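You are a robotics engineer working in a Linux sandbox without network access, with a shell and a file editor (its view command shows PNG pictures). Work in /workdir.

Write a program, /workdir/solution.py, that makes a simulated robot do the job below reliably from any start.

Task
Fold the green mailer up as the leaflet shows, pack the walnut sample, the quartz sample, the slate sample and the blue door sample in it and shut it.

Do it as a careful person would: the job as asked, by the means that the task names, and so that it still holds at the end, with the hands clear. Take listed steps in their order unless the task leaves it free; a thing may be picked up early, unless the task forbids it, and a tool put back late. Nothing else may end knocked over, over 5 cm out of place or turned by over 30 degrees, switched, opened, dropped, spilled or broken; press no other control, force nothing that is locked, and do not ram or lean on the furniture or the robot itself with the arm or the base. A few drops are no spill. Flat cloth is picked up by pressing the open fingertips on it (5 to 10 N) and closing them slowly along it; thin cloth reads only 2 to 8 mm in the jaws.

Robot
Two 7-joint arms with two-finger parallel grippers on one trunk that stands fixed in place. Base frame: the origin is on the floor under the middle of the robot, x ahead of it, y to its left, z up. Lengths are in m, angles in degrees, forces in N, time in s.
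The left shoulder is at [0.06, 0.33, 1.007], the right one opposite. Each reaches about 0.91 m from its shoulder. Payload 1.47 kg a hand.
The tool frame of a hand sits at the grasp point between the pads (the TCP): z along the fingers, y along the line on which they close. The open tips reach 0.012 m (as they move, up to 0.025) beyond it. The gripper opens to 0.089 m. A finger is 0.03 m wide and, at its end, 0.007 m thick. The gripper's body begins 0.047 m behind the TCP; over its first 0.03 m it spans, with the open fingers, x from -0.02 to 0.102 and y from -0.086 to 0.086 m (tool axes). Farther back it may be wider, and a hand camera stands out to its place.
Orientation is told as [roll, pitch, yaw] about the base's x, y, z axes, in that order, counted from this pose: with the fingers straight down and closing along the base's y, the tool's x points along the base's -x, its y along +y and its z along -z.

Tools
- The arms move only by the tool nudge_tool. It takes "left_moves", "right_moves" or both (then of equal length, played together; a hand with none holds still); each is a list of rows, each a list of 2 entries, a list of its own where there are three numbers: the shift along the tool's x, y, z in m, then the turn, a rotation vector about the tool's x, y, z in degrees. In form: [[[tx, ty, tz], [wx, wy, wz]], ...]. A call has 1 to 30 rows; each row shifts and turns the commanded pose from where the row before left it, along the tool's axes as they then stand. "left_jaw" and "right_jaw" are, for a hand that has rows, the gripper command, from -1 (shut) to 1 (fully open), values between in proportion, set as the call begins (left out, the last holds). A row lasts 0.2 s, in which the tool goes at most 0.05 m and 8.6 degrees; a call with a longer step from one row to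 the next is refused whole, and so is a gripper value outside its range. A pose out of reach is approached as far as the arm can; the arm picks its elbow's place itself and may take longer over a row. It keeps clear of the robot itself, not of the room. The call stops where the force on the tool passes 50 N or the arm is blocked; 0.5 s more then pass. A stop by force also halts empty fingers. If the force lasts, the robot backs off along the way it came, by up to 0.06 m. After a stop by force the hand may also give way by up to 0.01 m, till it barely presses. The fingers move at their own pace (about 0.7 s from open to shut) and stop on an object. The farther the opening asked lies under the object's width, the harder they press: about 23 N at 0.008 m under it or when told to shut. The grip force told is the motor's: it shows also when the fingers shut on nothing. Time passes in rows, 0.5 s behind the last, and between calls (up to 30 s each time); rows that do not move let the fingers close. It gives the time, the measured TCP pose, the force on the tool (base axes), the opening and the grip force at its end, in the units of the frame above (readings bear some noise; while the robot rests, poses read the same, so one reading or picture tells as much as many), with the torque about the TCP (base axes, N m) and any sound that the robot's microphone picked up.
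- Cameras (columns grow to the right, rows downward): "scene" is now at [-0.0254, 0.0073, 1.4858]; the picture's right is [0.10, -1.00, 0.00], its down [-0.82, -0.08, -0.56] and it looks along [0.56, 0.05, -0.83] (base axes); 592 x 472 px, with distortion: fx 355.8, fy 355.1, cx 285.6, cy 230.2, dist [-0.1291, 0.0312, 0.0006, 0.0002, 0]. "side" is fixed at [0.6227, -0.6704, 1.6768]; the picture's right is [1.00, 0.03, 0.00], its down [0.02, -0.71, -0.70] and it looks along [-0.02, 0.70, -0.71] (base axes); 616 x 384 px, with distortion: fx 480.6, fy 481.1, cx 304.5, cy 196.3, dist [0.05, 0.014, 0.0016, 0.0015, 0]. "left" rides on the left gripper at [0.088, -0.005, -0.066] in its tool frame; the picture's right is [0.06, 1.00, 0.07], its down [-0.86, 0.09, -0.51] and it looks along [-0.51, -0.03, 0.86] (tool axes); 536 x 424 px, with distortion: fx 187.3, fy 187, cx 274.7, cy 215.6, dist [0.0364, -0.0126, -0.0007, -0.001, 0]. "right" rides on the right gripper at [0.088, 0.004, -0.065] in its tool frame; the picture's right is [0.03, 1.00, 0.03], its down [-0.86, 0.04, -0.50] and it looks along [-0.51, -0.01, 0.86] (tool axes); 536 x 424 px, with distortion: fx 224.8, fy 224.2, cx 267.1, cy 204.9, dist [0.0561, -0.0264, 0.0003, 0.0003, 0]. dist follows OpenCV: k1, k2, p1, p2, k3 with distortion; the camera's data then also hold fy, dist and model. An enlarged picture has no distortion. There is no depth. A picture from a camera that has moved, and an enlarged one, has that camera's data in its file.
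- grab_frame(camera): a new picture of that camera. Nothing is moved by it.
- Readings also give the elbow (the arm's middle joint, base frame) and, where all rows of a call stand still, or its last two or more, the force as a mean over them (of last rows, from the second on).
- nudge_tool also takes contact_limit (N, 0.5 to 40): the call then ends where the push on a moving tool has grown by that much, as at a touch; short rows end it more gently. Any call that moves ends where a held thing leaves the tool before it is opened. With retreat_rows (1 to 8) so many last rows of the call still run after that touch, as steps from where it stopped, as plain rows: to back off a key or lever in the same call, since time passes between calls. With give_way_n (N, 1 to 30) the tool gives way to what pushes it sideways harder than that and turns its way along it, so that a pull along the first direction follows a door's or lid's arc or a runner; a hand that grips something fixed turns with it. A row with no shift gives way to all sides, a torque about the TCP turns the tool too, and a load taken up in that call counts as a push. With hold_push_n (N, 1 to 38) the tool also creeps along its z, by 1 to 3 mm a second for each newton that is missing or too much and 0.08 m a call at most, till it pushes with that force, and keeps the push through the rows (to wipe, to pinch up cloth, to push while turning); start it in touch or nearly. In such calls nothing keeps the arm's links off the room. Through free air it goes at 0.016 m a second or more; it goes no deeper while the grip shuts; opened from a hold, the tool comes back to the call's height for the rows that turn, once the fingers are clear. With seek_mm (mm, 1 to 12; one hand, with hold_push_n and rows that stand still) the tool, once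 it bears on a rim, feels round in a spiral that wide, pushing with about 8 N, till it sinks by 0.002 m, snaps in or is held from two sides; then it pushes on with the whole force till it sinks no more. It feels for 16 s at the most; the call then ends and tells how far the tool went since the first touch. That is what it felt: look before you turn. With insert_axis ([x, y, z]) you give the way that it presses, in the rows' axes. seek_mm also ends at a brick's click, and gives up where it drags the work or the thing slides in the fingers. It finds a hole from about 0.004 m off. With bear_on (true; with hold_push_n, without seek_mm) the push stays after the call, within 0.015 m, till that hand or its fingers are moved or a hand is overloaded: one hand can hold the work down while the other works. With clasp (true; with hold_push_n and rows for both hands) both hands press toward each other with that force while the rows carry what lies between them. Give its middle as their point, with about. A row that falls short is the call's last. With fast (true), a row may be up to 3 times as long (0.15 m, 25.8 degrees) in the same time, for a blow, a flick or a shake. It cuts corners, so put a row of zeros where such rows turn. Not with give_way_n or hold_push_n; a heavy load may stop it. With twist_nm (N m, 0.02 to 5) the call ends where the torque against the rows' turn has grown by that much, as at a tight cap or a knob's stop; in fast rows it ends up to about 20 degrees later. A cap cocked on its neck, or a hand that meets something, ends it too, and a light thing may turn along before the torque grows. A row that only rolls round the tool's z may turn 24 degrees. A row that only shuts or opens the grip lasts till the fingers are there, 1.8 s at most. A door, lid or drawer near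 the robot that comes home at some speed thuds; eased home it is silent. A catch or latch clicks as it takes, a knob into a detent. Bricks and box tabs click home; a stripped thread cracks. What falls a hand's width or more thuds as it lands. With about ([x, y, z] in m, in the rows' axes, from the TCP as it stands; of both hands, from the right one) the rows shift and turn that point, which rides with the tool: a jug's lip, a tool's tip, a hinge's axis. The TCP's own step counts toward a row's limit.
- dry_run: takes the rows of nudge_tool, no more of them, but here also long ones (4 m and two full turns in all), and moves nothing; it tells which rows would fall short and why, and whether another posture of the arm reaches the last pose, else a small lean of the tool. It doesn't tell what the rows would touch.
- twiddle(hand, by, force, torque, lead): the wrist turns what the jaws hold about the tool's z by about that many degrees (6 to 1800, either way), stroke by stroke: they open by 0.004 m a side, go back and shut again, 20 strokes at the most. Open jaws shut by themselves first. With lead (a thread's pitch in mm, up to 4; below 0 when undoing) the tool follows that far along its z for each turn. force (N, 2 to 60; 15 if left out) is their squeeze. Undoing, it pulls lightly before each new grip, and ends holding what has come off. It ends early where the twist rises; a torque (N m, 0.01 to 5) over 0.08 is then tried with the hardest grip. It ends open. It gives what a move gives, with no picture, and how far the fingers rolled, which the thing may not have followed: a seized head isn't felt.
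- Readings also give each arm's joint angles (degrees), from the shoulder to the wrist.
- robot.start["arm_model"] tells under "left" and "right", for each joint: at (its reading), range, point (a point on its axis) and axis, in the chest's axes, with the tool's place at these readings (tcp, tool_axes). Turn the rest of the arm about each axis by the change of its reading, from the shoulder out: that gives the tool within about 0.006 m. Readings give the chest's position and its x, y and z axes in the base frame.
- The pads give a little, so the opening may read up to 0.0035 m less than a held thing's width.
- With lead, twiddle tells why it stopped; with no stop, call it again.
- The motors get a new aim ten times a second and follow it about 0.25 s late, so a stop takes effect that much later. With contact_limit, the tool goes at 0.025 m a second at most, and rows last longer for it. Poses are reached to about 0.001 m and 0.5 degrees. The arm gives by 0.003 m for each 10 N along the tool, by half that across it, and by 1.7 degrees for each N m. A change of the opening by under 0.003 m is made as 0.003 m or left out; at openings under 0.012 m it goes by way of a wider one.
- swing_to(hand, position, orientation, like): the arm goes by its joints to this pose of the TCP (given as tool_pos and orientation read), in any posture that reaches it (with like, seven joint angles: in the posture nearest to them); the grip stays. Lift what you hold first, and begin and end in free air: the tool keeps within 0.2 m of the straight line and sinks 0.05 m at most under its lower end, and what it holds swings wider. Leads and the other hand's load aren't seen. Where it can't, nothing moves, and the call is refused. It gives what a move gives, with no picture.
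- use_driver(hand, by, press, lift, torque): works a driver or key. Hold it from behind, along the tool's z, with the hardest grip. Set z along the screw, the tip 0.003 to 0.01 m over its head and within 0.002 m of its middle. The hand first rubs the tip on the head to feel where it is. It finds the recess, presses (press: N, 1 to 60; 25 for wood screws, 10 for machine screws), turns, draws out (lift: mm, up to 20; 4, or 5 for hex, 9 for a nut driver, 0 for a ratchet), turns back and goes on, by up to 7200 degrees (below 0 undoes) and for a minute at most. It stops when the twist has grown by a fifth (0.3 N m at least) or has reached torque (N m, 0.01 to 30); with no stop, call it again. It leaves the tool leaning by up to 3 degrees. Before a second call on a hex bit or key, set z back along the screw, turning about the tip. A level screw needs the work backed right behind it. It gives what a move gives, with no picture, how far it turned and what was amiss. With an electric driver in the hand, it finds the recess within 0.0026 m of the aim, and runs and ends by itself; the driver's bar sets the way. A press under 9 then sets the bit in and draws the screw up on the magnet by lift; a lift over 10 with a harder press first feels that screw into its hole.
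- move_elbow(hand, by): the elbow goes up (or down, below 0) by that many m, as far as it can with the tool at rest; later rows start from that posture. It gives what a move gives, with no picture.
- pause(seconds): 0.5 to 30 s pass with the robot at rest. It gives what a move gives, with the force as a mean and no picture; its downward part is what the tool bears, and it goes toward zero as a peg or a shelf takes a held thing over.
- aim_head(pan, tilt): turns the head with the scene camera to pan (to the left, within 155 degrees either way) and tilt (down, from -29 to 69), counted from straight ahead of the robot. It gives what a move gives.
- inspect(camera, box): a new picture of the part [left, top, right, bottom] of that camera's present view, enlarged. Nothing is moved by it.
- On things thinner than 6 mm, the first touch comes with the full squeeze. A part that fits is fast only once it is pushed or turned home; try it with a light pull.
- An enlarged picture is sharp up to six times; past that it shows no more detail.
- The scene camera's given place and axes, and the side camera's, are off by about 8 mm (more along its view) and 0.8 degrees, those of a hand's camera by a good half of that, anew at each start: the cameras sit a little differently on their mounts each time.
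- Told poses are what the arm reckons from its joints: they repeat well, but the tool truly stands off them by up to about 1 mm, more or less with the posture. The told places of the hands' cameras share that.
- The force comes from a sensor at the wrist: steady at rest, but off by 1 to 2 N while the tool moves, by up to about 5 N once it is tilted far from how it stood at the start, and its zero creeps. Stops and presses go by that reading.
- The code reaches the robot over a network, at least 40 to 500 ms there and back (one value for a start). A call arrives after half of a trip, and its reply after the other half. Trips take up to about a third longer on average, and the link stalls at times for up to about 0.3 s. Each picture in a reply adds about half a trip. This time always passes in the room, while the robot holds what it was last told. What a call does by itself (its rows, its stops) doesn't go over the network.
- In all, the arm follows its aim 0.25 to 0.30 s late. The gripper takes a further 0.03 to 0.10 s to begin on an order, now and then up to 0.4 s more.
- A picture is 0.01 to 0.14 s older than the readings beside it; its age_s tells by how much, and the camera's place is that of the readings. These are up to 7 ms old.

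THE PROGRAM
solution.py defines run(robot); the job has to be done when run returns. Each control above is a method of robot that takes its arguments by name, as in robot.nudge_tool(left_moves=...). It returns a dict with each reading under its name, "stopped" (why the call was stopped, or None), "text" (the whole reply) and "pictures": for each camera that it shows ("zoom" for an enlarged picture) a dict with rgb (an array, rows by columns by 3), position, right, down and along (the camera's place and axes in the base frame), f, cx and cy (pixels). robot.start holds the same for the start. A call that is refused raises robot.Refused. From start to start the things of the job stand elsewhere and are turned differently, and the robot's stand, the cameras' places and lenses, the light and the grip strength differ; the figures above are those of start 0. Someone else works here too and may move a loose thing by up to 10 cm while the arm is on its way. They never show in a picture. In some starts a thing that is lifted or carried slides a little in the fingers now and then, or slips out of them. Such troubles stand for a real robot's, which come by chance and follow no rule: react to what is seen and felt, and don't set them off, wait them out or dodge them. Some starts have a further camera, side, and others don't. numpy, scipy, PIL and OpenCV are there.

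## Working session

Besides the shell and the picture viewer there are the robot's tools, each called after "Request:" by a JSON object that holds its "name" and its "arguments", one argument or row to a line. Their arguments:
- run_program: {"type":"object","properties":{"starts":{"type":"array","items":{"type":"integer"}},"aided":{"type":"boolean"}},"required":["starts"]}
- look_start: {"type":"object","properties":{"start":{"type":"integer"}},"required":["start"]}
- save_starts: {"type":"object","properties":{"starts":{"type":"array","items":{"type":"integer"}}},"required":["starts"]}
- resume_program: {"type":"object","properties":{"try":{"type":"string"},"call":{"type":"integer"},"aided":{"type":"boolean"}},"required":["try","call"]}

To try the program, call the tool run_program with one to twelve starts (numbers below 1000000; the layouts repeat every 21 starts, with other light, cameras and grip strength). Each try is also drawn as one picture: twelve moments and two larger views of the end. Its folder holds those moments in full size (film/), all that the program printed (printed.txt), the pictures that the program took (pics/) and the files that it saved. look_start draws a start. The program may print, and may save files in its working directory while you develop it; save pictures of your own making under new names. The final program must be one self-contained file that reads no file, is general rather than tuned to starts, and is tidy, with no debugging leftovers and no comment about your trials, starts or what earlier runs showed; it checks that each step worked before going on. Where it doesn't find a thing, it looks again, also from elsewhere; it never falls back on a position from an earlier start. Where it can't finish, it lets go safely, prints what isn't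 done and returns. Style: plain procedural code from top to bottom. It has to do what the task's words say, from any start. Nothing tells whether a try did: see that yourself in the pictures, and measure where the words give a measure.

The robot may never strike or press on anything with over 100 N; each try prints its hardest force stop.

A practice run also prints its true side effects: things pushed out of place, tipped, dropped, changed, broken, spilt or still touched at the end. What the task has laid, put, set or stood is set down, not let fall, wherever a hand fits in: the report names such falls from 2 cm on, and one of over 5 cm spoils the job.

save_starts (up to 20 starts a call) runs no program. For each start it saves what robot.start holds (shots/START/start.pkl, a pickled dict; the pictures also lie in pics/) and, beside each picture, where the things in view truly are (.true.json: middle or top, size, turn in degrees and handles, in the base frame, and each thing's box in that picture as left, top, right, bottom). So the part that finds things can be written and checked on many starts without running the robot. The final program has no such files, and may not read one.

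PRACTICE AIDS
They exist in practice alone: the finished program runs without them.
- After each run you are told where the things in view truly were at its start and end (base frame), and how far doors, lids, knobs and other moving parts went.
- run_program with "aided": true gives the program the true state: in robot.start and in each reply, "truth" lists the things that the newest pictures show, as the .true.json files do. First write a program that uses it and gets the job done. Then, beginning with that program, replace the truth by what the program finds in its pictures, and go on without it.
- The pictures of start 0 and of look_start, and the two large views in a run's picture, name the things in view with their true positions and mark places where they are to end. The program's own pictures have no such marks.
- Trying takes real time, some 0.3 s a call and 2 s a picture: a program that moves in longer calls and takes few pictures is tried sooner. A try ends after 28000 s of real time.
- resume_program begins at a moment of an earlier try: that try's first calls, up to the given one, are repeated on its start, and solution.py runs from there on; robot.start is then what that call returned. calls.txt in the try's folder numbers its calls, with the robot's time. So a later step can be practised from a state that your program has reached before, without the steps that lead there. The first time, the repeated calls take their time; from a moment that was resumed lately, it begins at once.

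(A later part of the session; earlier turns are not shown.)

View /tmp/m.png

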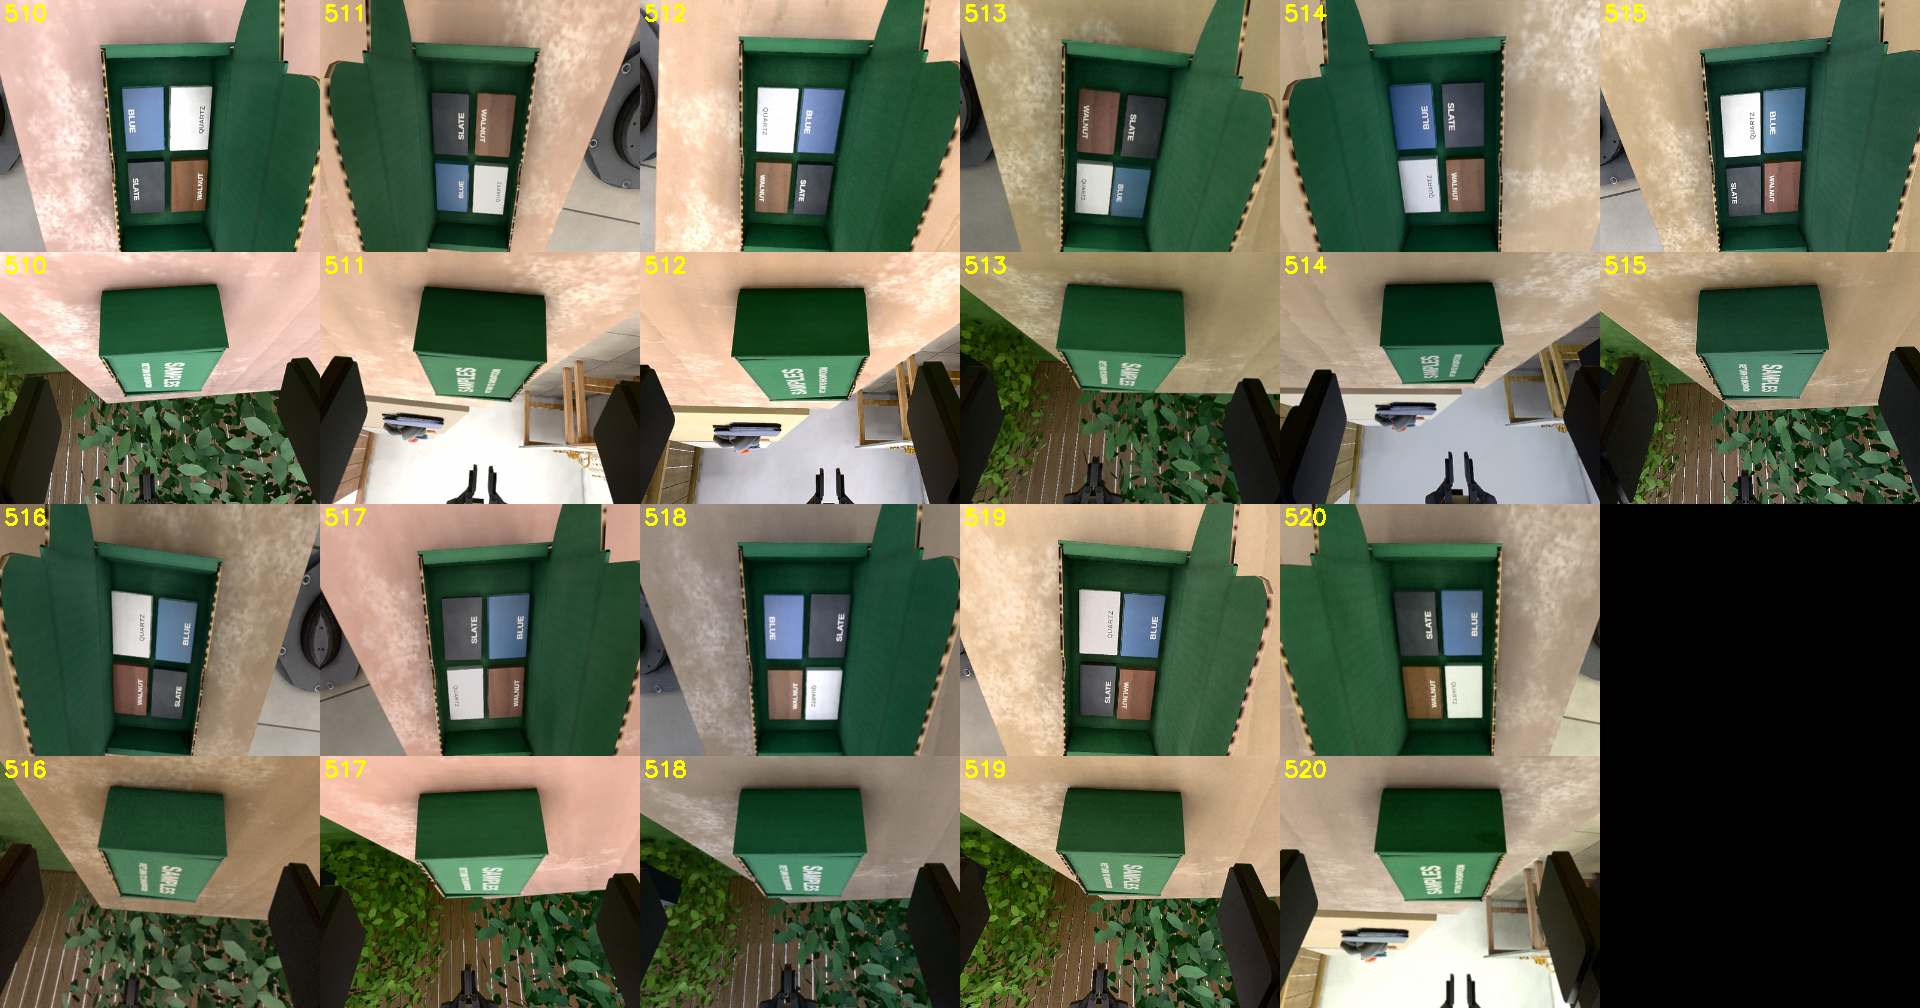

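View /workdir/runs/083_start515/film.png

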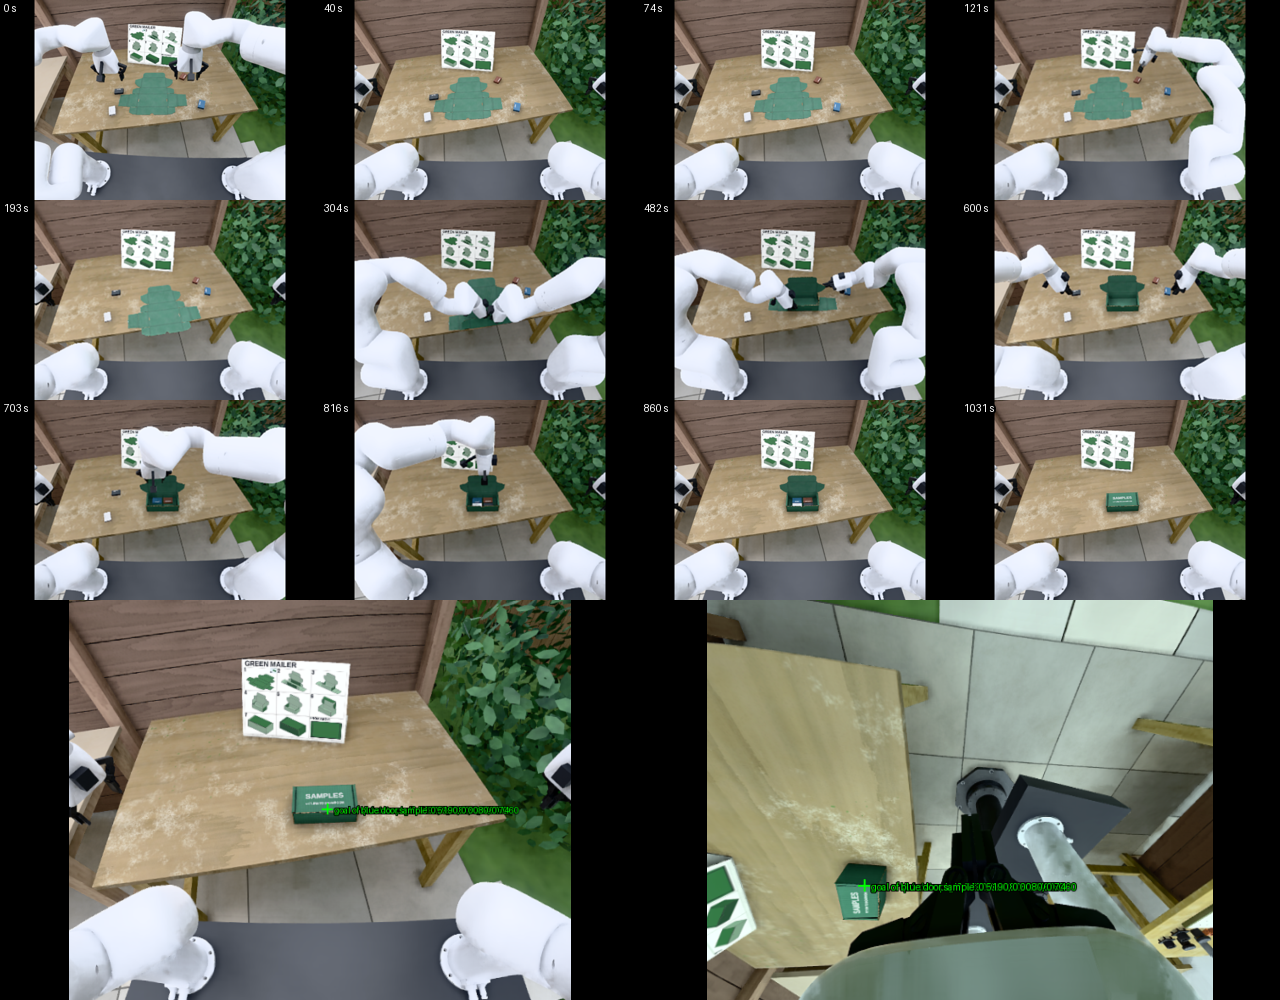

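Request:
{"name": "run_program", "arguments": {
  "starts": [521,522,523,524,525,526,527,528,529,530]
}}

```text
start 521: the program ran to its end; ended at 1441 s after 561 calls; force stops 0; side effects: none; picture: runs/084_start521/film.png
truly, at the start (base frame, m): green mailer middle [0.604, 0.049, 0.738], turned 84.0 degrees; walnut sample middle [0.578, 0.403, 0.744], turned -56.0 degrees; green mailer inside top [0.6, 0.05, 0.739], turned 84.0 degrees; quartz sample middle [0.544, -0.271, 0.744], turned -67.0 degrees; slate sample middle [0.493, 0.362, 0.744], turned 98.0 degrees; blue door sample middle [0.745, -0.175, 0.744], turned 25.0 degrees; green mailer right lid wing middle [0.456, 0.173, 0.738], turned to 0.0 degrees (shut 90.0, open 0.0); green mailer right back ear middle [0.537, 0.174, 0.738], turned to 0.0 degrees (shut 90.0, open 0.0); green mailer tuck flap middle [0.37, 0.073, 0.738], turned to -0.0 degrees (shut 90.0, open 0.0); green mailer lid middle [0.445, 0.065, 0.738], turned to -0.0 degrees (shut 90.0, open 0.0); green mailer left lid wing middle [0.434, -0.042, 0.738], turned to 0.0 degrees (shut 90.0, open 0.0); green mailer back wall middle [0.523, 0.057, 0.738], turned to -0.0 degrees (shut 90.0, open 0.0); green mailer left back ear middle [0.513, -0.06, 0.738], turned to 0.0 degrees (shut 90.0, open 0.0); green mailer right outer wall middle [0.616, 0.176, 0.738], turned to -0.0 degrees (shut 90.0, open 0.0); green mailer right wall top middle [0.62, 0.208, 0.738], turned to -0.0 degrees (shut 90.0, open 0.0); green mailer right inner wall middle [0.623, 0.239, 0.738], turned to -0.0 degrees (shut 90.0, open 0.0)
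truly, at the end (base frame, m): green mailer middle [0.563, 0.004, 0.738], turned -92.0 degrees; walnut sample middle [0.54, -0.03, 0.747], turned -92.0 degrees; green mailer inside top [0.567, 0.004, 0.739], turned -92.0 degrees; quartz sample middle [0.592, 0.04, 0.747], turned 88.0 degrees; slate sample middle [0.544, 0.041, 0.747], turned -92.0 degrees; blue door sample middle [0.588, -0.033, 0.747], turned 89.0 degrees
truly, parts that move: green mailer right lid wing turns from 90 (shut) to 0 (open) degrees: 0 at the start, 0 to 150.1 on the way, 88.9 at the end; green mailer right back ear turns from 90 (shut) to 0 (open) degrees: 0 at the start, -24.4 to 143.3 on the way, 89.4 at the end; green mailer tuck flap turns from 90 (shut) to 0 (open) degrees: -0 at the start, -2.6 to 118.7 on the way, 88 at the end; green mailer lid turns from 90 (shut) to 0 (open) degrees: -0 at the start, -6.7 to 91.5 on the way, 91.5 at the end; green mailer left lid wing turns from 90 (shut) to 0 (open) degrees: 0 at the start, 0 to 153.8 on the way, 90.8 at the end; green mailer back wall turns from 90 (shut) to 0 (open) degrees: -0 at the start, -0 to 146.8 on the way, 90.9 at the end; green mailer left back ear turns from 90 (shut) to 0 (open) degrees: 0 at the start, -24.4 to 142.7 on the way, 89.4 at the end; green mailer right outer wall turns from 90 (shut) to 0 (open) degrees: -0 at the start, -0 to 90.5 on the way, 89.5 at the end
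The mailer is folded, packed and shut.

start 522: the program ran to its end; ended at 1066 s after 479 calls; force stops 0; side effects: none; picture: runs/084_start522/film.png
truly, at the start (base frame, m): green mailer middle [0.494, 0.154, 0.741], turned 154.0 degrees; walnut sample middle [0.803, -0.185, 0.747], turned -122.0 degrees; green mailer inside top [0.492, 0.15, 0.742], turned 154.0 degrees; quartz sample middle [0.549, -0.275, 0.747], turned -91.0 degrees; slate sample middle [0.398, 0.38, 0.747], turned -65.0 degrees; blue door sample middle [0.59, 0.38, 0.747], turned 71.0 degrees; green mailer right front ear middle [0.422, 0.276, 0.741], turned to -0.0 degrees (shut 90.0, open 0.0); green mailer front wall middle [0.528, 0.226, 0.741], turned to 0.0 degrees (shut 90.0, open 0.0); green mailer tuck flap middle [0.393, -0.058, 0.741], turned to -0.0 degrees (shut 90.0, open 0.0); green mailer lid middle [0.425, 0.01, 0.741], turned to -0.0 degrees (shut 90.0, open 0.0); green mailer right outer wall middle [0.379, 0.209, 0.741], turned to -0.0 degrees (shut 90.0, open 0.0); green mailer right wall top middle [0.35, 0.223, 0.741], turned to -0.0 degrees (shut 90.0, open 0.0); green mailer right inner wall middle [0.321, 0.236, 0.741], turned to -0.0 degrees (shut 90.0, open 0.0); green mailer right lid wing middle [0.327, 0.056, 0.741], turned to 0.0 degrees (shut 90.0, open 0.0); green mailer left lid wing middle [0.523, -0.037, 0.741], turned to 0.0 degrees (shut 90.0, open 0.0); green mailer back wall middle [0.459, 0.081, 0.741], turned to -0.0 degrees (shut 90.0, open 0.0)
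truly, at the end (base frame, m): green mailer middle [0.535, 0.0, 0.741], turned -88.0 degrees; walnut sample middle [0.563, -0.034, 0.75], turned -87.0 degrees; green mailer inside top [0.539, 0.0, 0.742], turned -88.0 degrees; quartz sample middle [0.56, 0.037, 0.75], turned 93.0 degrees; slate sample middle [0.513, 0.036, 0.75], turned 94.0 degrees; blue door sample middle [0.517, -0.037, 0.75], turned -87.0 degrees
truly, parts that move: green mailer right front ear turns from 90 (shut) to 0 (open) degrees: -0 at the start, -28.3 to 144.1 on the way, 89.4 at the end; green mailer front wall turns from 90 (shut) to 0 (open) degrees: 0 at the start, -2.5 to 147.2 on the way, 89.3 at the end; green mailer tuck flap turns from 90 (shut) to 0 (open) degrees: -0 at the start, -1.5 to 116.6 on the way, 88 at the end; green mailer lid turns from 90 (shut) to 0 (open) degrees: -0 at the start, -6.7 to 91.5 on the way, 91.5 at the end; green mailer right outer wall turns from 90 (shut) to 0 (open) degrees: -0 at the start, -0 to 90.5 on the way, 89.5 at the end; green mailer right wall top turns from 90 (shut) to 0 (open) degrees: -0 at the start, -0 to 98.6 on the way, 94 at the end; green mailer right inner wall turns from 90 (shut) to 0 (open) degrees: -0 at the start, -0 to 109 on the way, 85.3 at the end; green mailer right lid wing turns from 90 (shut) to 0 (open) degrees: 0 at the start, 0 to 155.3 on the way, 91.2 at the end
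The mailer is folded, packed and shut.

start 523: the program ran to its end; ended at 1005 s after 446 calls; force stops 0; side effects: none; picture: runs/084_start523/film.png
truly, at the start (base frame, m): green mailer middle [0.544, 0.133, 0.749], turned -41.0 degrees; walnut sample middle [0.639, -0.129, 0.755], turned -127.0 degrees; green mailer inside top [0.547, 0.136, 0.75], turned -41.0 degrees; quartz sample middle [0.507, 0.412, 0.755], turned -92.0 degrees; slate sample middle [0.733, -0.107, 0.755], turned 105.0 degrees; blue door sample middle [0.387, 0.386, 0.755], turned 135.0 degrees; green mailer left inner wall middle [0.401, 0.259, 0.749], turned to -0.0 degrees (shut 90.0, open 0.0); green mailer left back ear middle [0.509, 0.27, 0.749], turned to 0.0 degrees (shut 90.0, open 0.0); green mailer left wall top middle [0.424, 0.238, 0.749], turned to -0.0 degrees (shut 90.0, open 0.0); green mailer left outer wall middle [0.449, 0.217, 0.749], turned to -0.0 degrees (shut 90.0, open 0.0); green mailer left lid wing middle [0.569, 0.324, 0.749], turned to 0.0 degrees (shut 90.0, open 0.0); green mailer left front ear middle [0.404, 0.151, 0.749], turned to -0.0 degrees (shut 90.0, open 0.0); green mailer back wall middle [0.598, 0.193, 0.749], turned to -0.0 degrees (shut 90.0, open 0.0); green mailer lid middle [0.65, 0.252, 0.749], turned to -0.0 degrees (shut 90.0, open 0.0); green mailer tuck flap middle [0.7, 0.309, 0.749], turned to -0.0 degrees (shut 90.0, open 0.0); green mailer front wall middle [0.491, 0.073, 0.749], turned to 0.0 degrees (shut 90.0, open 0.0)
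truly, at the end (base frame, m): green mailer middle [0.533, 0.036, 0.749], turned -89.0 degrees; walnut sample middle [0.561, 0.0, 0.758], turned 92.0 degrees; green mailer inside top [0.537, 0.036, 0.75], turned -89.0 degrees; quartz sample middle [0.515, -0.002, 0.758], turned 91.0 degrees; slate sample middle [0.514, 0.071, 0.758], turned -89.0 degrees; blue door sample middle [0.56, 0.072, 0.758], turned -88.0 degrees
truly, parts that move: green mailer left inner wall turns from 90 (shut) to 0 (open) degrees: -0 at the start, -0 to 109.1 on the way, 85.3 at the end; green mailer left back ear turns from 90 (shut) to 0 (open) degrees: 0 at the start, -23.7 to 142.6 on the way, 89.4 at the end; green mailer left wall top turns from 90 (shut) to 0 (open) degrees: -0 at the start, -0 to 99.8 on the way, 94 at the end; green mailer left outer wall turns from 90 (shut) to 0 (open) degrees: -0 at the start, -0 to 90.5 on the way, 89.5 at the end; green mailer left lid wing turns from 90 (shut) to 0 (open) degrees: 0 at the start, 0 to 156.3 on the way, 92 at the end; green mailer left front ear turns from 90 (shut) to 0 (open) degrees: -0 at the start, -27.9 to 145.8 on the way, 89.4 at the end; green mailer back wall turns from 90 (shut) to 0 (open) degrees: -0 at the start, -0.1 to 146.6 on the way, 90.9 at the end; green mailer lid turns from 90 (shut) to 0 (open) degrees: -0 at the start, -6.8 to 91.5 on the way, 91.5 at the end
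The mailer is folded, packed and shut.

start 524: the program ran to its end; ended at 1036 s after 456 calls; force stops 0; side effects: none; picture: runs/084_start524/film.png
truly, at the start (base frame, m): green mailer middle [0.689, -0.317, 0.747], turned 61.0 degrees; walnut sample middle [0.409, -0.373, 0.753], turned -82.0 degrees; green mailer inside top [0.685, -0.315, 0.748], turned 61.0 degrees; quartz sample middle [0.651, -0.002, 0.753], turned -163.0 degrees; slate sample middle [0.552, -0.581, 0.753], turned 47.0 degrees; blue door sample middle [0.512, 0.059, 0.753], turned -53.0 degrees; green mailer left lid wing middle [0.497, -0.334, 0.747], turned to 0.0 degrees (shut 90.0, open 0.0); green mailer left back ear middle [0.563, -0.381, 0.747], turned to 0.0 degrees (shut 90.0, open 0.0); green mailer left inner wall middle [0.596, -0.484, 0.747], turned to -0.0 degrees (shut 90.0, open 0.0); green mailer left wall top middle [0.611, -0.457, 0.747], turned to -0.0 degrees (shut 90.0, open 0.0); green mailer left outer wall middle [0.627, -0.428, 0.747], turned to -0.0 degrees (shut 90.0, open 0.0); green mailer right lid wing middle [0.601, -0.145, 0.747], turned to 0.0 degrees (shut 90.0, open 0.0); green mailer tuck flap middle [0.483, -0.203, 0.747], turned to -0.0 degrees (shut 90.0, open 0.0); green mailer lid middle [0.549, -0.24, 0.747], turned to -0.0 degrees (shut 90.0, open 0.0); green mailer back wall middle [0.618, -0.278, 0.747], turned to -0.0 degrees (shut 90.0, open 0.0); green mailer left front ear middle [0.701, -0.458, 0.747], turned to -0.0 degrees (shut 90.0, open 0.0)
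truly, at the end (base frame, m): green mailer middle [0.571, -0.048, 0.747], turned -90.0 degrees; walnut sample middle [0.597, -0.014, 0.756], turned 90.0 degrees; green mailer inside top [0.575, -0.048, 0.748], turned -90.0 degrees; quartz sample middle [0.552, -0.084, 0.756], turned 90.0 degrees; slate sample middle [0.55, -0.014, 0.756], turned -89.0 degrees; blue door sample middle [0.597, -0.083, 0.756], turned 90.0 degrees
truly, parts that move: green mailer left lid wing turns from 90 (shut) to 0 (open) degrees: 0 at the start, 0 to 153.8 on the way, 90.3 at the end; green mailer left back ear turns from 90 (shut) to 0 (open) degrees: 0 at the start, -18.5 to 144 on the way, 89.5 at the end; green mailer left inner wall turns from 90 (shut) to 0 (open) degrees: -0 at the start, -0 to 107.1 on the way, 85.2 at the end; green mailer left wall top turns from 90 (shut) to 0 (open) degrees: -0 at the start, -0 to 99.5 on the way, 94 at the end; green mailer left outer wall turns from 90 (shut) to 0 (open) degrees: -0 at the start, -0 to 90.5 on the way, 89.5 at the end; green mailer right lid wing turns from 90 (shut) to 0 (open) degrees: 0 at the start, 0 to 150.3 on the way, 88.9 at the end; green mailer tuck flap turns from 90 (shut) to 0 (open) degrees: -0 at the start, -1.3 to 116.9 on the way, 88 at the end; green mailer lid turns from 90 (shut) to 0 (open) degrees: -0 at the start, -6.9 to 91.5 on the way, 91.5 at the end
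The mailer is folded, packed and shut.

start 525: the program ran to its end; ended at 1021 s after 477 calls; force stops 0; side effects: none; picture: runs/084_start525/film.png
truly, at the start (base frame, m): green mailer middle [0.51, 0.157, 0.741], turned -84.0 degrees; walnut sample middle [0.625, 0.413, 0.747], turned -129.0 degrees; green mailer inside top [0.514, 0.157, 0.742], turned -84.0 degrees; quartz sample middle [0.732, -0.159, 0.747], turned -62.0 degrees; slate sample middle [0.794, -0.055, 0.747], turned 124.0 degrees; blue door sample middle [0.599, 0.499, 0.747], turned 50.0 degrees; green mailer left front ear middle [0.42, 0.266, 0.741], turned to -0.0 degrees (shut 90.0, open 0.0); green mailer left outer wall middle [0.497, 0.284, 0.741], turned to -0.0 degrees (shut 90.0, open 0.0); green mailer front wall middle [0.43, 0.149, 0.741], turned to -0.0 degrees (shut 90.0, open 0.0); green mailer left wall top middle [0.494, 0.316, 0.741], turned to -0.0 degrees (shut 90.0, open 0.0); green mailer left inner wall middle [0.491, 0.347, 0.741], turned to 0.0 degrees (shut 90.0, open 0.0); green mailer left back ear middle [0.577, 0.281, 0.741], turned to 0.0 degrees (shut 90.0, open 0.0); green mailer back wall middle [0.59, 0.165, 0.741], turned to -0.0 degrees (shut 90.0, open 0.0); green mailer right front ear middle [0.443, 0.032, 0.741], turned to -0.0 degrees (shut 90.0, open 0.0); green mailer right outer wall middle [0.523, 0.03, 0.741], turned to -0.0 degrees (shut 90.0, open 0.0); green mailer left lid wing middle [0.658, 0.28, 0.741], turned to 0.0 degrees (shut 90.0, open 0.0)
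truly, at the end (base frame, m): green mailer middle [0.581, 0.03, 0.741], turned -88.0 degrees; walnut sample middle [0.604, 0.066, 0.75], turned 92.0 degrees; green mailer inside top [0.585, 0.03, 0.742], turned -88.0 degrees; quartz sample middle [0.607, -0.004, 0.75], turned -88.0 degrees; slate sample middle [0.561, -0.006, 0.75], turned -88.0 degrees; blue door sample middle [0.558, 0.065, 0.75], turned -88.0 degrees
truly, parts that move: green mailer left front ear turns from 90 (shut) to 0 (open) degrees: -0 at the start, -22.5 to 146.7 on the way, 89.4 at the end; green mailer left outer wall turns from 90 (shut) to 0 (open) degrees: -0 at the start, -0 to 90.5 on the way, 89.5 at the end; green mailer front wall turns from 90 (shut) to 0 (open) degrees: -0 at the start, -2.5 to 144.5 on the way, 89.3 at the end; green mailer left wall top turns from 90 (shut) to 0 (open) degrees: -0 at the start, -0 to 99.7 on the way, 94.1 at the end; green mailer left inner wall turns from 90 (shut) to 0 (open) degrees: 0 at the start, 0 to 109.1 on the way, 85.2 at the end; green mailer left back ear turns from 90 (shut) to 0 (open) degrees: 0 at the start, -25 to 142.1 on the way, 89.5 at the end; green mailer back wall turns from 90 (shut) to 0 (open) degrees: -0 at the start, -0.1 to 147.1 on the way, 91.2 at the end; green mailer right front ear turns from 90 (shut) to 0 (open) degrees: -0 at the start, -22.5 to 142.8 on the way, 89.4 at the end
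The mailer is folded, packed and shut.

start 526: the program ran to its end; ended at 1096 s after 468 calls; force stops 0; side effects: none; picture: runs/084_start526/film.png
truly, at the start (base frame, m): green mailer middle [0.645, 0.284, 0.733], turned 23.0 degrees; walnut sample middle [0.662, -0.016, 0.739], turned -150.0 degrees; green mailer inside top [0.644, 0.288, 0.734], turned 23.0 degrees; quartz sample middle [0.433, 0.505, 0.739], turned 84.0 degrees; slate sample middle [0.681, 0.618, 0.739], turned 174.0 degrees; blue door sample middle [0.773, -0.107, 0.739], turned 28.0 degrees; green mailer left lid wing middle [0.483, 0.389, 0.733], turned to 0.0 degrees (shut 90.0, open 0.0); green mailer left front ear middle [0.568, 0.166, 0.733], turned to -0.0 degrees (shut 90.0, open 0.0); green mailer tuck flap middle [0.553, 0.5, 0.733], turned to -0.0 degrees (shut 90.0, open 0.0); green mailer left inner wall middle [0.469, 0.209, 0.733], turned to -0.0 degrees (shut 90.0, open 0.0); green mailer lid middle [0.583, 0.431, 0.733], turned to -0.0 degrees (shut 90.0, open 0.0); green mailer left wall top middle [0.498, 0.222, 0.733], turned to -0.0 degrees (shut 90.0, open 0.0); green mailer left back ear middle [0.506, 0.311, 0.733], turned to 0.0 degrees (shut 90.0, open 0.0); green mailer left outer wall middle [0.528, 0.234, 0.733], turned to -0.0 degrees (shut 90.0, open 0.0); green mailer back wall middle [0.614, 0.359, 0.733], turned to -0.0 degrees (shut 90.0, open 0.0); green mailer right lid wing middle [0.682, 0.474, 0.733], turned to 0.0 degrees (shut 90.0, open 0.0)
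truly, at the end (base frame, m): green mailer middle [0.583, 0.045, 0.733], turned -91.0 degrees; walnut sample middle [0.61, 0.081, 0.742], turned -91.0 degrees; green mailer inside top [0.587, 0.045, 0.734], turned -91.0 degrees; quartz sample middle [0.562, 0.008, 0.742], turned -91.0 degrees; slate sample middle [0.565, 0.08, 0.742], turned -91.0 degrees; blue door sample middle [0.607, 0.007, 0.742], turned 89.0 degrees
truly, parts that move: green mailer left lid wing turns from 90 (shut) to 0 (open) degrees: 0 at the start, 0 to 155.6 on the way, 91.3 at the end; green mailer left front ear turns from 90 (shut) to 0 (open) degrees: -0 at the start, -27.9 to 142.2 on the way, 89.4 at the end; green mailer tuck flap turns from 90 (shut) to 0 (open) degrees: -0 at the start, -1.4 to 117.7 on the way, 88 at the end; green mailer left inner wall turns from 90 (shut) to 0 (open) degrees: -0 at the start, -0.1 to 108.7 on the way, 85.3 at the end; green mailer lid turns from 90 (shut) to 0 (open) degrees: -0 at the start, -7.3 to 91.5 on the way, 91.5 at the end; green mailer left wall top turns from 90 (shut) to 0 (open) degrees: -0 at the start, -0 to 99.6 on the way, 94 at the end; green mailer left back ear turns from 90 (shut) to 0 (open) degrees: 0 at the start, -23.4 to 145.3 on the way, 89.5 at the end; green mailer left outer wall turns from 90 (shut) to 0 (open) degrees: -0 at the start, -0 to 90.5 on the way, 89.5 at the end
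The mailer is folded, packed and shut.

start 527: the program ran to its end; ended at 699 s after 303 calls; force stops 0; side effects: none; picture: runs/084_start527/film.png
truly, at the start (base frame, m): green mailer middle [0.56, -0.015, 0.737], turned -8.0 degrees; walnut sample middle [0.838, -0.192, 0.743], turned 51.0 degrees; green mailer inside top [0.56, -0.011, 0.738], turned -8.0 degrees; quartz sample middle [0.595, 0.378, 0.743], turned 135.0 degrees; slate sample middle [0.56, -0.297, 0.743], turned 52.0 degrees; blue door sample middle [0.524, 0.455, 0.743], turned 29.0 degrees; green mailer left front ear middle [0.432, -0.077, 0.737], turned to -0.0 degrees (shut 90.0, open 0.0); green mailer front wall middle [0.548, -0.094, 0.737], turned to 0.0 degrees (shut 90.0, open 0.0); green mailer left outer wall middle [0.433, 0.003, 0.737], turned to -0.0 degrees (shut 90.0, open 0.0); green mailer left lid wing middle [0.475, 0.158, 0.737], turned to 0.0 degrees (shut 90.0, open 0.0); green mailer left wall top middle [0.401, 0.008, 0.737], turned to -0.0 degrees (shut 90.0, open 0.0); green mailer left inner wall middle [0.37, 0.012, 0.737], turned to -0.0 degrees (shut 90.0, open 0.0); green mailer right front ear middle [0.665, -0.11, 0.737], turned to -0.0 degrees (shut 90.0, open 0.0); green mailer left back ear middle [0.455, 0.08, 0.737], turned to 0.0 degrees (shut 90.0, open 0.0); green mailer lid middle [0.582, 0.143, 0.737], turned to -0.0 degrees (shut 90.0, open 0.0); green mailer tuck flap middle [0.593, 0.217, 0.737], turned to -0.0 degrees (shut 90.0, open 0.0)
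truly, at the end (base frame, m): green mailer middle [0.524, 0.018, 0.737], turned -89.0 degrees; walnut sample middle [0.912, -0.23, 0.743], turned 51.0 degrees; green mailer inside top [0.528, 0.018, 0.738], turned -89.0 degrees; quartz sample middle [0.552, 0.053, 0.746], turned -89.0 degrees; slate sample middle [0.553, -0.017, 0.746], turned -88.0 degrees; blue door sample middle [0.515, 0.497, 0.743], turned 30.0 degrees
truly, parts that move: green mailer left front ear turns from 90 (shut) to 0 (open) degrees: -0 at the start, -30 to 146.3 on the way, 89.4 at the end; green mailer front wall turns from 90 (shut) to 0 (open) degrees: 0 at the start, -2.4 to 147.5 on the way, 89.9 at the end; green mailer left outer wall turns from 90 (shut) to 0 (open) degrees: -0 at the start, -0 to 90.5 on the way, 89.5 at the end; green mailer left lid wing turns from 90 (shut) to 0 (open) degrees: 0 at the start, 0 to 0.9 on the way, 0.8 at the end; green mailer left wall top turns from 90 (shut) to 0 (open) degrees: -0 at the start, -0 to 98.4 on the way, 94.1 at the end; green mailer left inner wall turns from 90 (shut) to 0 (open) degrees: -0 at the start, -0 to 109.4 on the way, 85.2 at the end; green mailer right front ear turns from 90 (shut) to 0 (open) degrees: -0 at the start, -30 to 143.9 on the way, 89.4 at the end; green mailer left back ear turns from 90 (shut) to 0 (open) degrees: 0 at the start, -21.9 to 143.6 on the way, 89.4 at the end
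Stopped: a sample is out of reach. Not done: pack the samples, fold the tuck, fold the left wing, fold the right wing, shut the lid.

start 528: the program ran to its end; ended at 686 s after 294 calls; force stops 0; side effects: none; picture: runs/084_start528/film.png
truly, at the start (base frame, m): green mailer middle [0.6, -0.101, 0.738], turned -63.0 degrees; walnut sample middle [0.882, 0.095, 0.745], turned 22.0 degrees; green mailer inside top [0.604, -0.1, 0.74], turned -63.0 degrees; quartz sample middle [0.753, 0.177, 0.745], turned -92.0 degrees; slate sample middle [0.443, -0.364, 0.745], turned -12.0 degrees; blue door sample middle [0.452, -0.493, 0.745], turned 38.0 degrees; green mailer right front ear middle [0.583, -0.242, 0.738], turned to -0.0 degrees (shut 90.0, open 0.0); green mailer right inner wall middle [0.687, -0.272, 0.738], turned to -0.0 degrees (shut 90.0, open 0.0); green mailer right wall top middle [0.673, -0.244, 0.738], turned to -0.0 degrees (shut 90.0, open 0.0); green mailer right outer wall middle [0.658, -0.215, 0.738], turned to -0.0 degrees (shut 90.0, open 0.0); green mailer front wall middle [0.529, -0.138, 0.738], turned to 0.0 degrees (shut 90.0, open 0.0); green mailer right back ear middle [0.724, -0.17, 0.738], turned to 0.0 degrees (shut 90.0, open 0.0); green mailer left front ear middle [0.477, -0.033, 0.738], turned to -0.0 degrees (shut 90.0, open 0.0); green mailer back wall middle [0.672, -0.065, 0.738], turned to -0.0 degrees (shut 90.0, open 0.0)
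truly, at the end (base frame, m): green mailer middle [0.579, -0.046, 0.738], turned -91.0 degrees; walnut sample middle [0.926, 0.013, 0.745], turned 19.0 degrees; green mailer inside top [0.583, -0.046, 0.74], turned -91.0 degrees; quartz sample middle [0.605, -0.085, 0.748], turned -91.0 degrees; slate sample middle [0.606, -0.014, 0.748], turned 89.0 degrees; blue door sample middle [0.452, -0.493, 0.745], turned 38.0 degrees
truly, parts that move: green mailer right front ear turns from 90 (shut) to 0 (open) degrees: -0 at the start, -25.9 to 142.3 on the way, 89.4 at the end; green mailer right inner wall turns from 90 (shut) to 0 (open) degrees: -0 at the start, -0 to 108.9 on the way, 85.3 at the end; green mailer right wall top turns from 90 (shut) to 0 (open) degrees: -0 at the start, -0 to 94 on the way, 94 at the end; green mailer right outer wall turns from 90 (shut) to 0 (open) degrees: -0 at the start, -0.1 to 90.6 on the way, 89.5 at the end; green mailer front wall turns from 90 (shut) to 0 (open) degrees: 0 at the start, -2.6 to 145.8 on the way, 90 at the end; green mailer right back ear turns from 90 (shut) to 0 (open) degrees: 0 at the start, -22.2 to 140.1 on the way, 89.4 at the end; green mailer left front ear turns from 90 (shut) to 0 (open) degrees: -0 at the start, -25.9 to 148.1 on the way, 89.4 at the end; green mailer back wall turns from 90 (shut) to 0 (open) degrees: -0 at the start, -0.1 to 146 on the way, 89.4 at the end
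Stopped: a sample is out of reach. Not done: pack the samples, fold the tuck, fold the left wing, fold the right wing, shut the lid.

start 529: the program ran to its end; ended at 1072 s after 441 calls; force stops 0; side effects: none; picture: runs/084_start529/film.png
truly, at the start (base frame, m): green mailer middle [0.574, -0.293, 0.746], turned -85.0 degrees; walnut sample middle [0.714, -0.015, 0.752], turned -108.0 degrees; green mailer inside top [0.578, -0.293, 0.747], turned -85.0 degrees; quartz sample middle [0.609, -0.618, 0.752], turned 40.0 degrees; slate sample middle [0.538, 0.105, 0.752], turned 134.0 degrees; blue door sample middle [0.439, -0.491, 0.752], turned -40.0 degrees; green mailer right front ear middle [0.507, -0.418, 0.746], turned to -0.0 degrees (shut 90.0, open 0.0); green mailer front wall middle [0.495, -0.301, 0.746], turned to 0.0 degrees (shut 90.0, open 0.0); green mailer left inner wall middle [0.556, -0.103, 0.746], turned to -0.0 degrees (shut 90.0, open 0.0); green mailer left wall top middle [0.559, -0.134, 0.746], turned to -0.0 degrees (shut 90.0, open 0.0); green mailer right outer wall middle [0.586, -0.42, 0.746], turned to -0.0 degrees (shut 90.0, open 0.0); green mailer right wall top middle [0.59, -0.453, 0.746], turned to -0.0 degrees (shut 90.0, open 0.0); green mailer left outer wall middle [0.562, -0.167, 0.746], turned to -0.0 degrees (shut 90.0, open 0.0); green mailer left front ear middle [0.485, -0.184, 0.746], turned to -0.0 degrees (shut 90.0, open 0.0); green mailer right inner wall middle [0.593, -0.484, 0.746], turned to -0.0 degrees (shut 90.0, open 0.0); green mailer left back ear middle [0.642, -0.169, 0.746], turned to 0.0 degrees (shut 90.0, open 0.0)
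truly, at the end (base frame, m): green mailer middle [0.579, -0.052, 0.746], turned -93.0 degrees; walnut sample middle [0.608, -0.02, 0.755], turned -94.0 degrees; green mailer inside top [0.583, -0.052, 0.747], turned -93.0 degrees; quartz sample middle [0.56, -0.016, 0.755], turned -94.0 degrees; slate sample middle [0.604, -0.091, 0.755], turned -93.0 degrees; blue door sample middle [0.557, -0.089, 0.755], turned 87.0 degrees
truly, parts that move: green mailer right front ear turns from 90 (shut) to 0 (open) degrees: -0 at the start, -27.9 to 146 on the way, 89.4 at the end; green mailer front wall turns from 90 (shut) to 0 (open) degrees: 0 at the start, -2.4 to 146.9 on the way, 89.3 at the end; green mailer left inner wall turns from 90 (shut) to 0 (open) degrees: -0 at the start, -0 to 108.7 on the way, 85.3 at the end; green mailer left wall top turns from 90 (shut) to 0 (open) degrees: -0 at the start, -0 to 99.6 on the way, 93.9 at the end; green mailer right outer wall turns from 90 (shut) to 0 (open) degrees: -0 at the start, -0 to 90.5 on the way, 89.5 at the end; green mailer right wall top turns from 90 (shut) to 0 (open) degrees: -0 at the start, -0 to 97.2 on the way, 93.9 at the end; green mailer left outer wall turns from 90 (shut) to 0 (open) degrees: -0 at the start, -0 to 90.5 on the way, 89.5 at the end; green mailer left front ear turns from 90 (shut) to 0 (open) degrees: -0 at the start, -27.9 to 145.9 on the way, 89.4 at the end
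The mailer is folded, packed and shut.

start 530: the program ran to its end; ended at 1006 s after 434 calls; force stops 0; side effects: none; picture: runs/084_start530/film.png
truly, at the start (base frame, m): green mailer middle [0.598, 0.201, 0.743], turned -143.0 degrees; walnut sample middle [0.385, 0.306, 0.75], turned 106.0 degrees; green mailer inside top [0.6, 0.198, 0.745], turned -143.0 degrees; quartz sample middle [0.757, -0.25, 0.75], turned 136.0 degrees; slate sample middle [0.612, 0.497, 0.75], turned 42.0 degrees; blue door sample middle [0.562, -0.102, 0.75], turned 151.0 degrees; green mailer front wall middle [0.549, 0.265, 0.743], turned to 0.0 degrees (shut 90.0, open 0.0); green mailer left front ear middle [0.643, 0.335, 0.743], turned to -0.0 degrees (shut 90.0, open 0.0); green mailer right inner wall middle [0.446, 0.085, 0.743], turned to -0.0 degrees (shut 90.0, open 0.0); green mailer right back ear middle [0.553, 0.067, 0.743], turned to 0.0 degrees (shut 90.0, open 0.0); green mailer right wall top middle [0.471, 0.104, 0.743], turned to -0.0 degrees (shut 90.0, open 0.0); green mailer right lid wing middle [0.609, 0.008, 0.743], turned to 0.0 degrees (shut 90.0, open 0.0); green mailer right outer wall middle [0.497, 0.123, 0.743], turned to -0.0 degrees (shut 90.0, open 0.0); green mailer right front ear middle [0.457, 0.192, 0.743], turned to -0.0 degrees (shut 90.0, open 0.0); green mailer left outer wall middle [0.699, 0.279, 0.743], turned to -0.0 degrees (shut 90.0, open 0.0); green mailer left wall top middle [0.725, 0.298, 0.743], turned to -0.0 degrees (shut 90.0, open 0.0)
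truly, at the end (base frame, m): green mailer middle [0.526, 0.001, 0.743], turned -90.0 degrees; walnut sample middle [0.551, -0.035, 0.753], turned -89.0 degrees; green mailer inside top [0.53, 0.001, 0.745], turned -90.0 degrees; quartz sample middle [0.55, 0.037, 0.753], turned 91.0 degrees; blue door sample middle [0.505, -0.035, 0.753], turned -89.0 degrees
truly, parts that move: green mailer front wall turns from 90 (shut) to 0 (open) degrees: 0 at the start, -2.3 to 148 on the way, 89.3 at the end; green mailer left front ear turns from 90 (shut) to 0 (open) degrees: -0 at the start, -32.2 to 146.1 on the way, 89.4 at the end; green mailer right inner wall turns from 90 (shut) to 0 (open) degrees: -0 at the start, -0 to 109.3 on the way, 85.3 at the end; green mailer right back ear turns from 90 (shut) to 0 (open) degrees: 0 at the start, -23.6 to 143.3 on the way, 89.5 at the end; green mailer right wall top turns from 90 (shut) to 0 (open) degrees: -0 at the start, -0 to 94.9 on the way, 94 at the end; green mailer right lid wing turns from 90 (shut) to 0 (open) degrees: 0 at the start, 0 to 148.2 on the way, 88.9 at the end; green mailer right outer wall turns from 90 (shut) to 0 (open) degrees: -0 at the start, -0 to 91.2 on the way, 89.5 at the end; green mailer right front ear turns from 90 (shut) to 0 (open) degrees: -0 at the start, -32.2 to 147.4 on the way, 89.4 at the end
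The mailer is folded, packed and shut.
```

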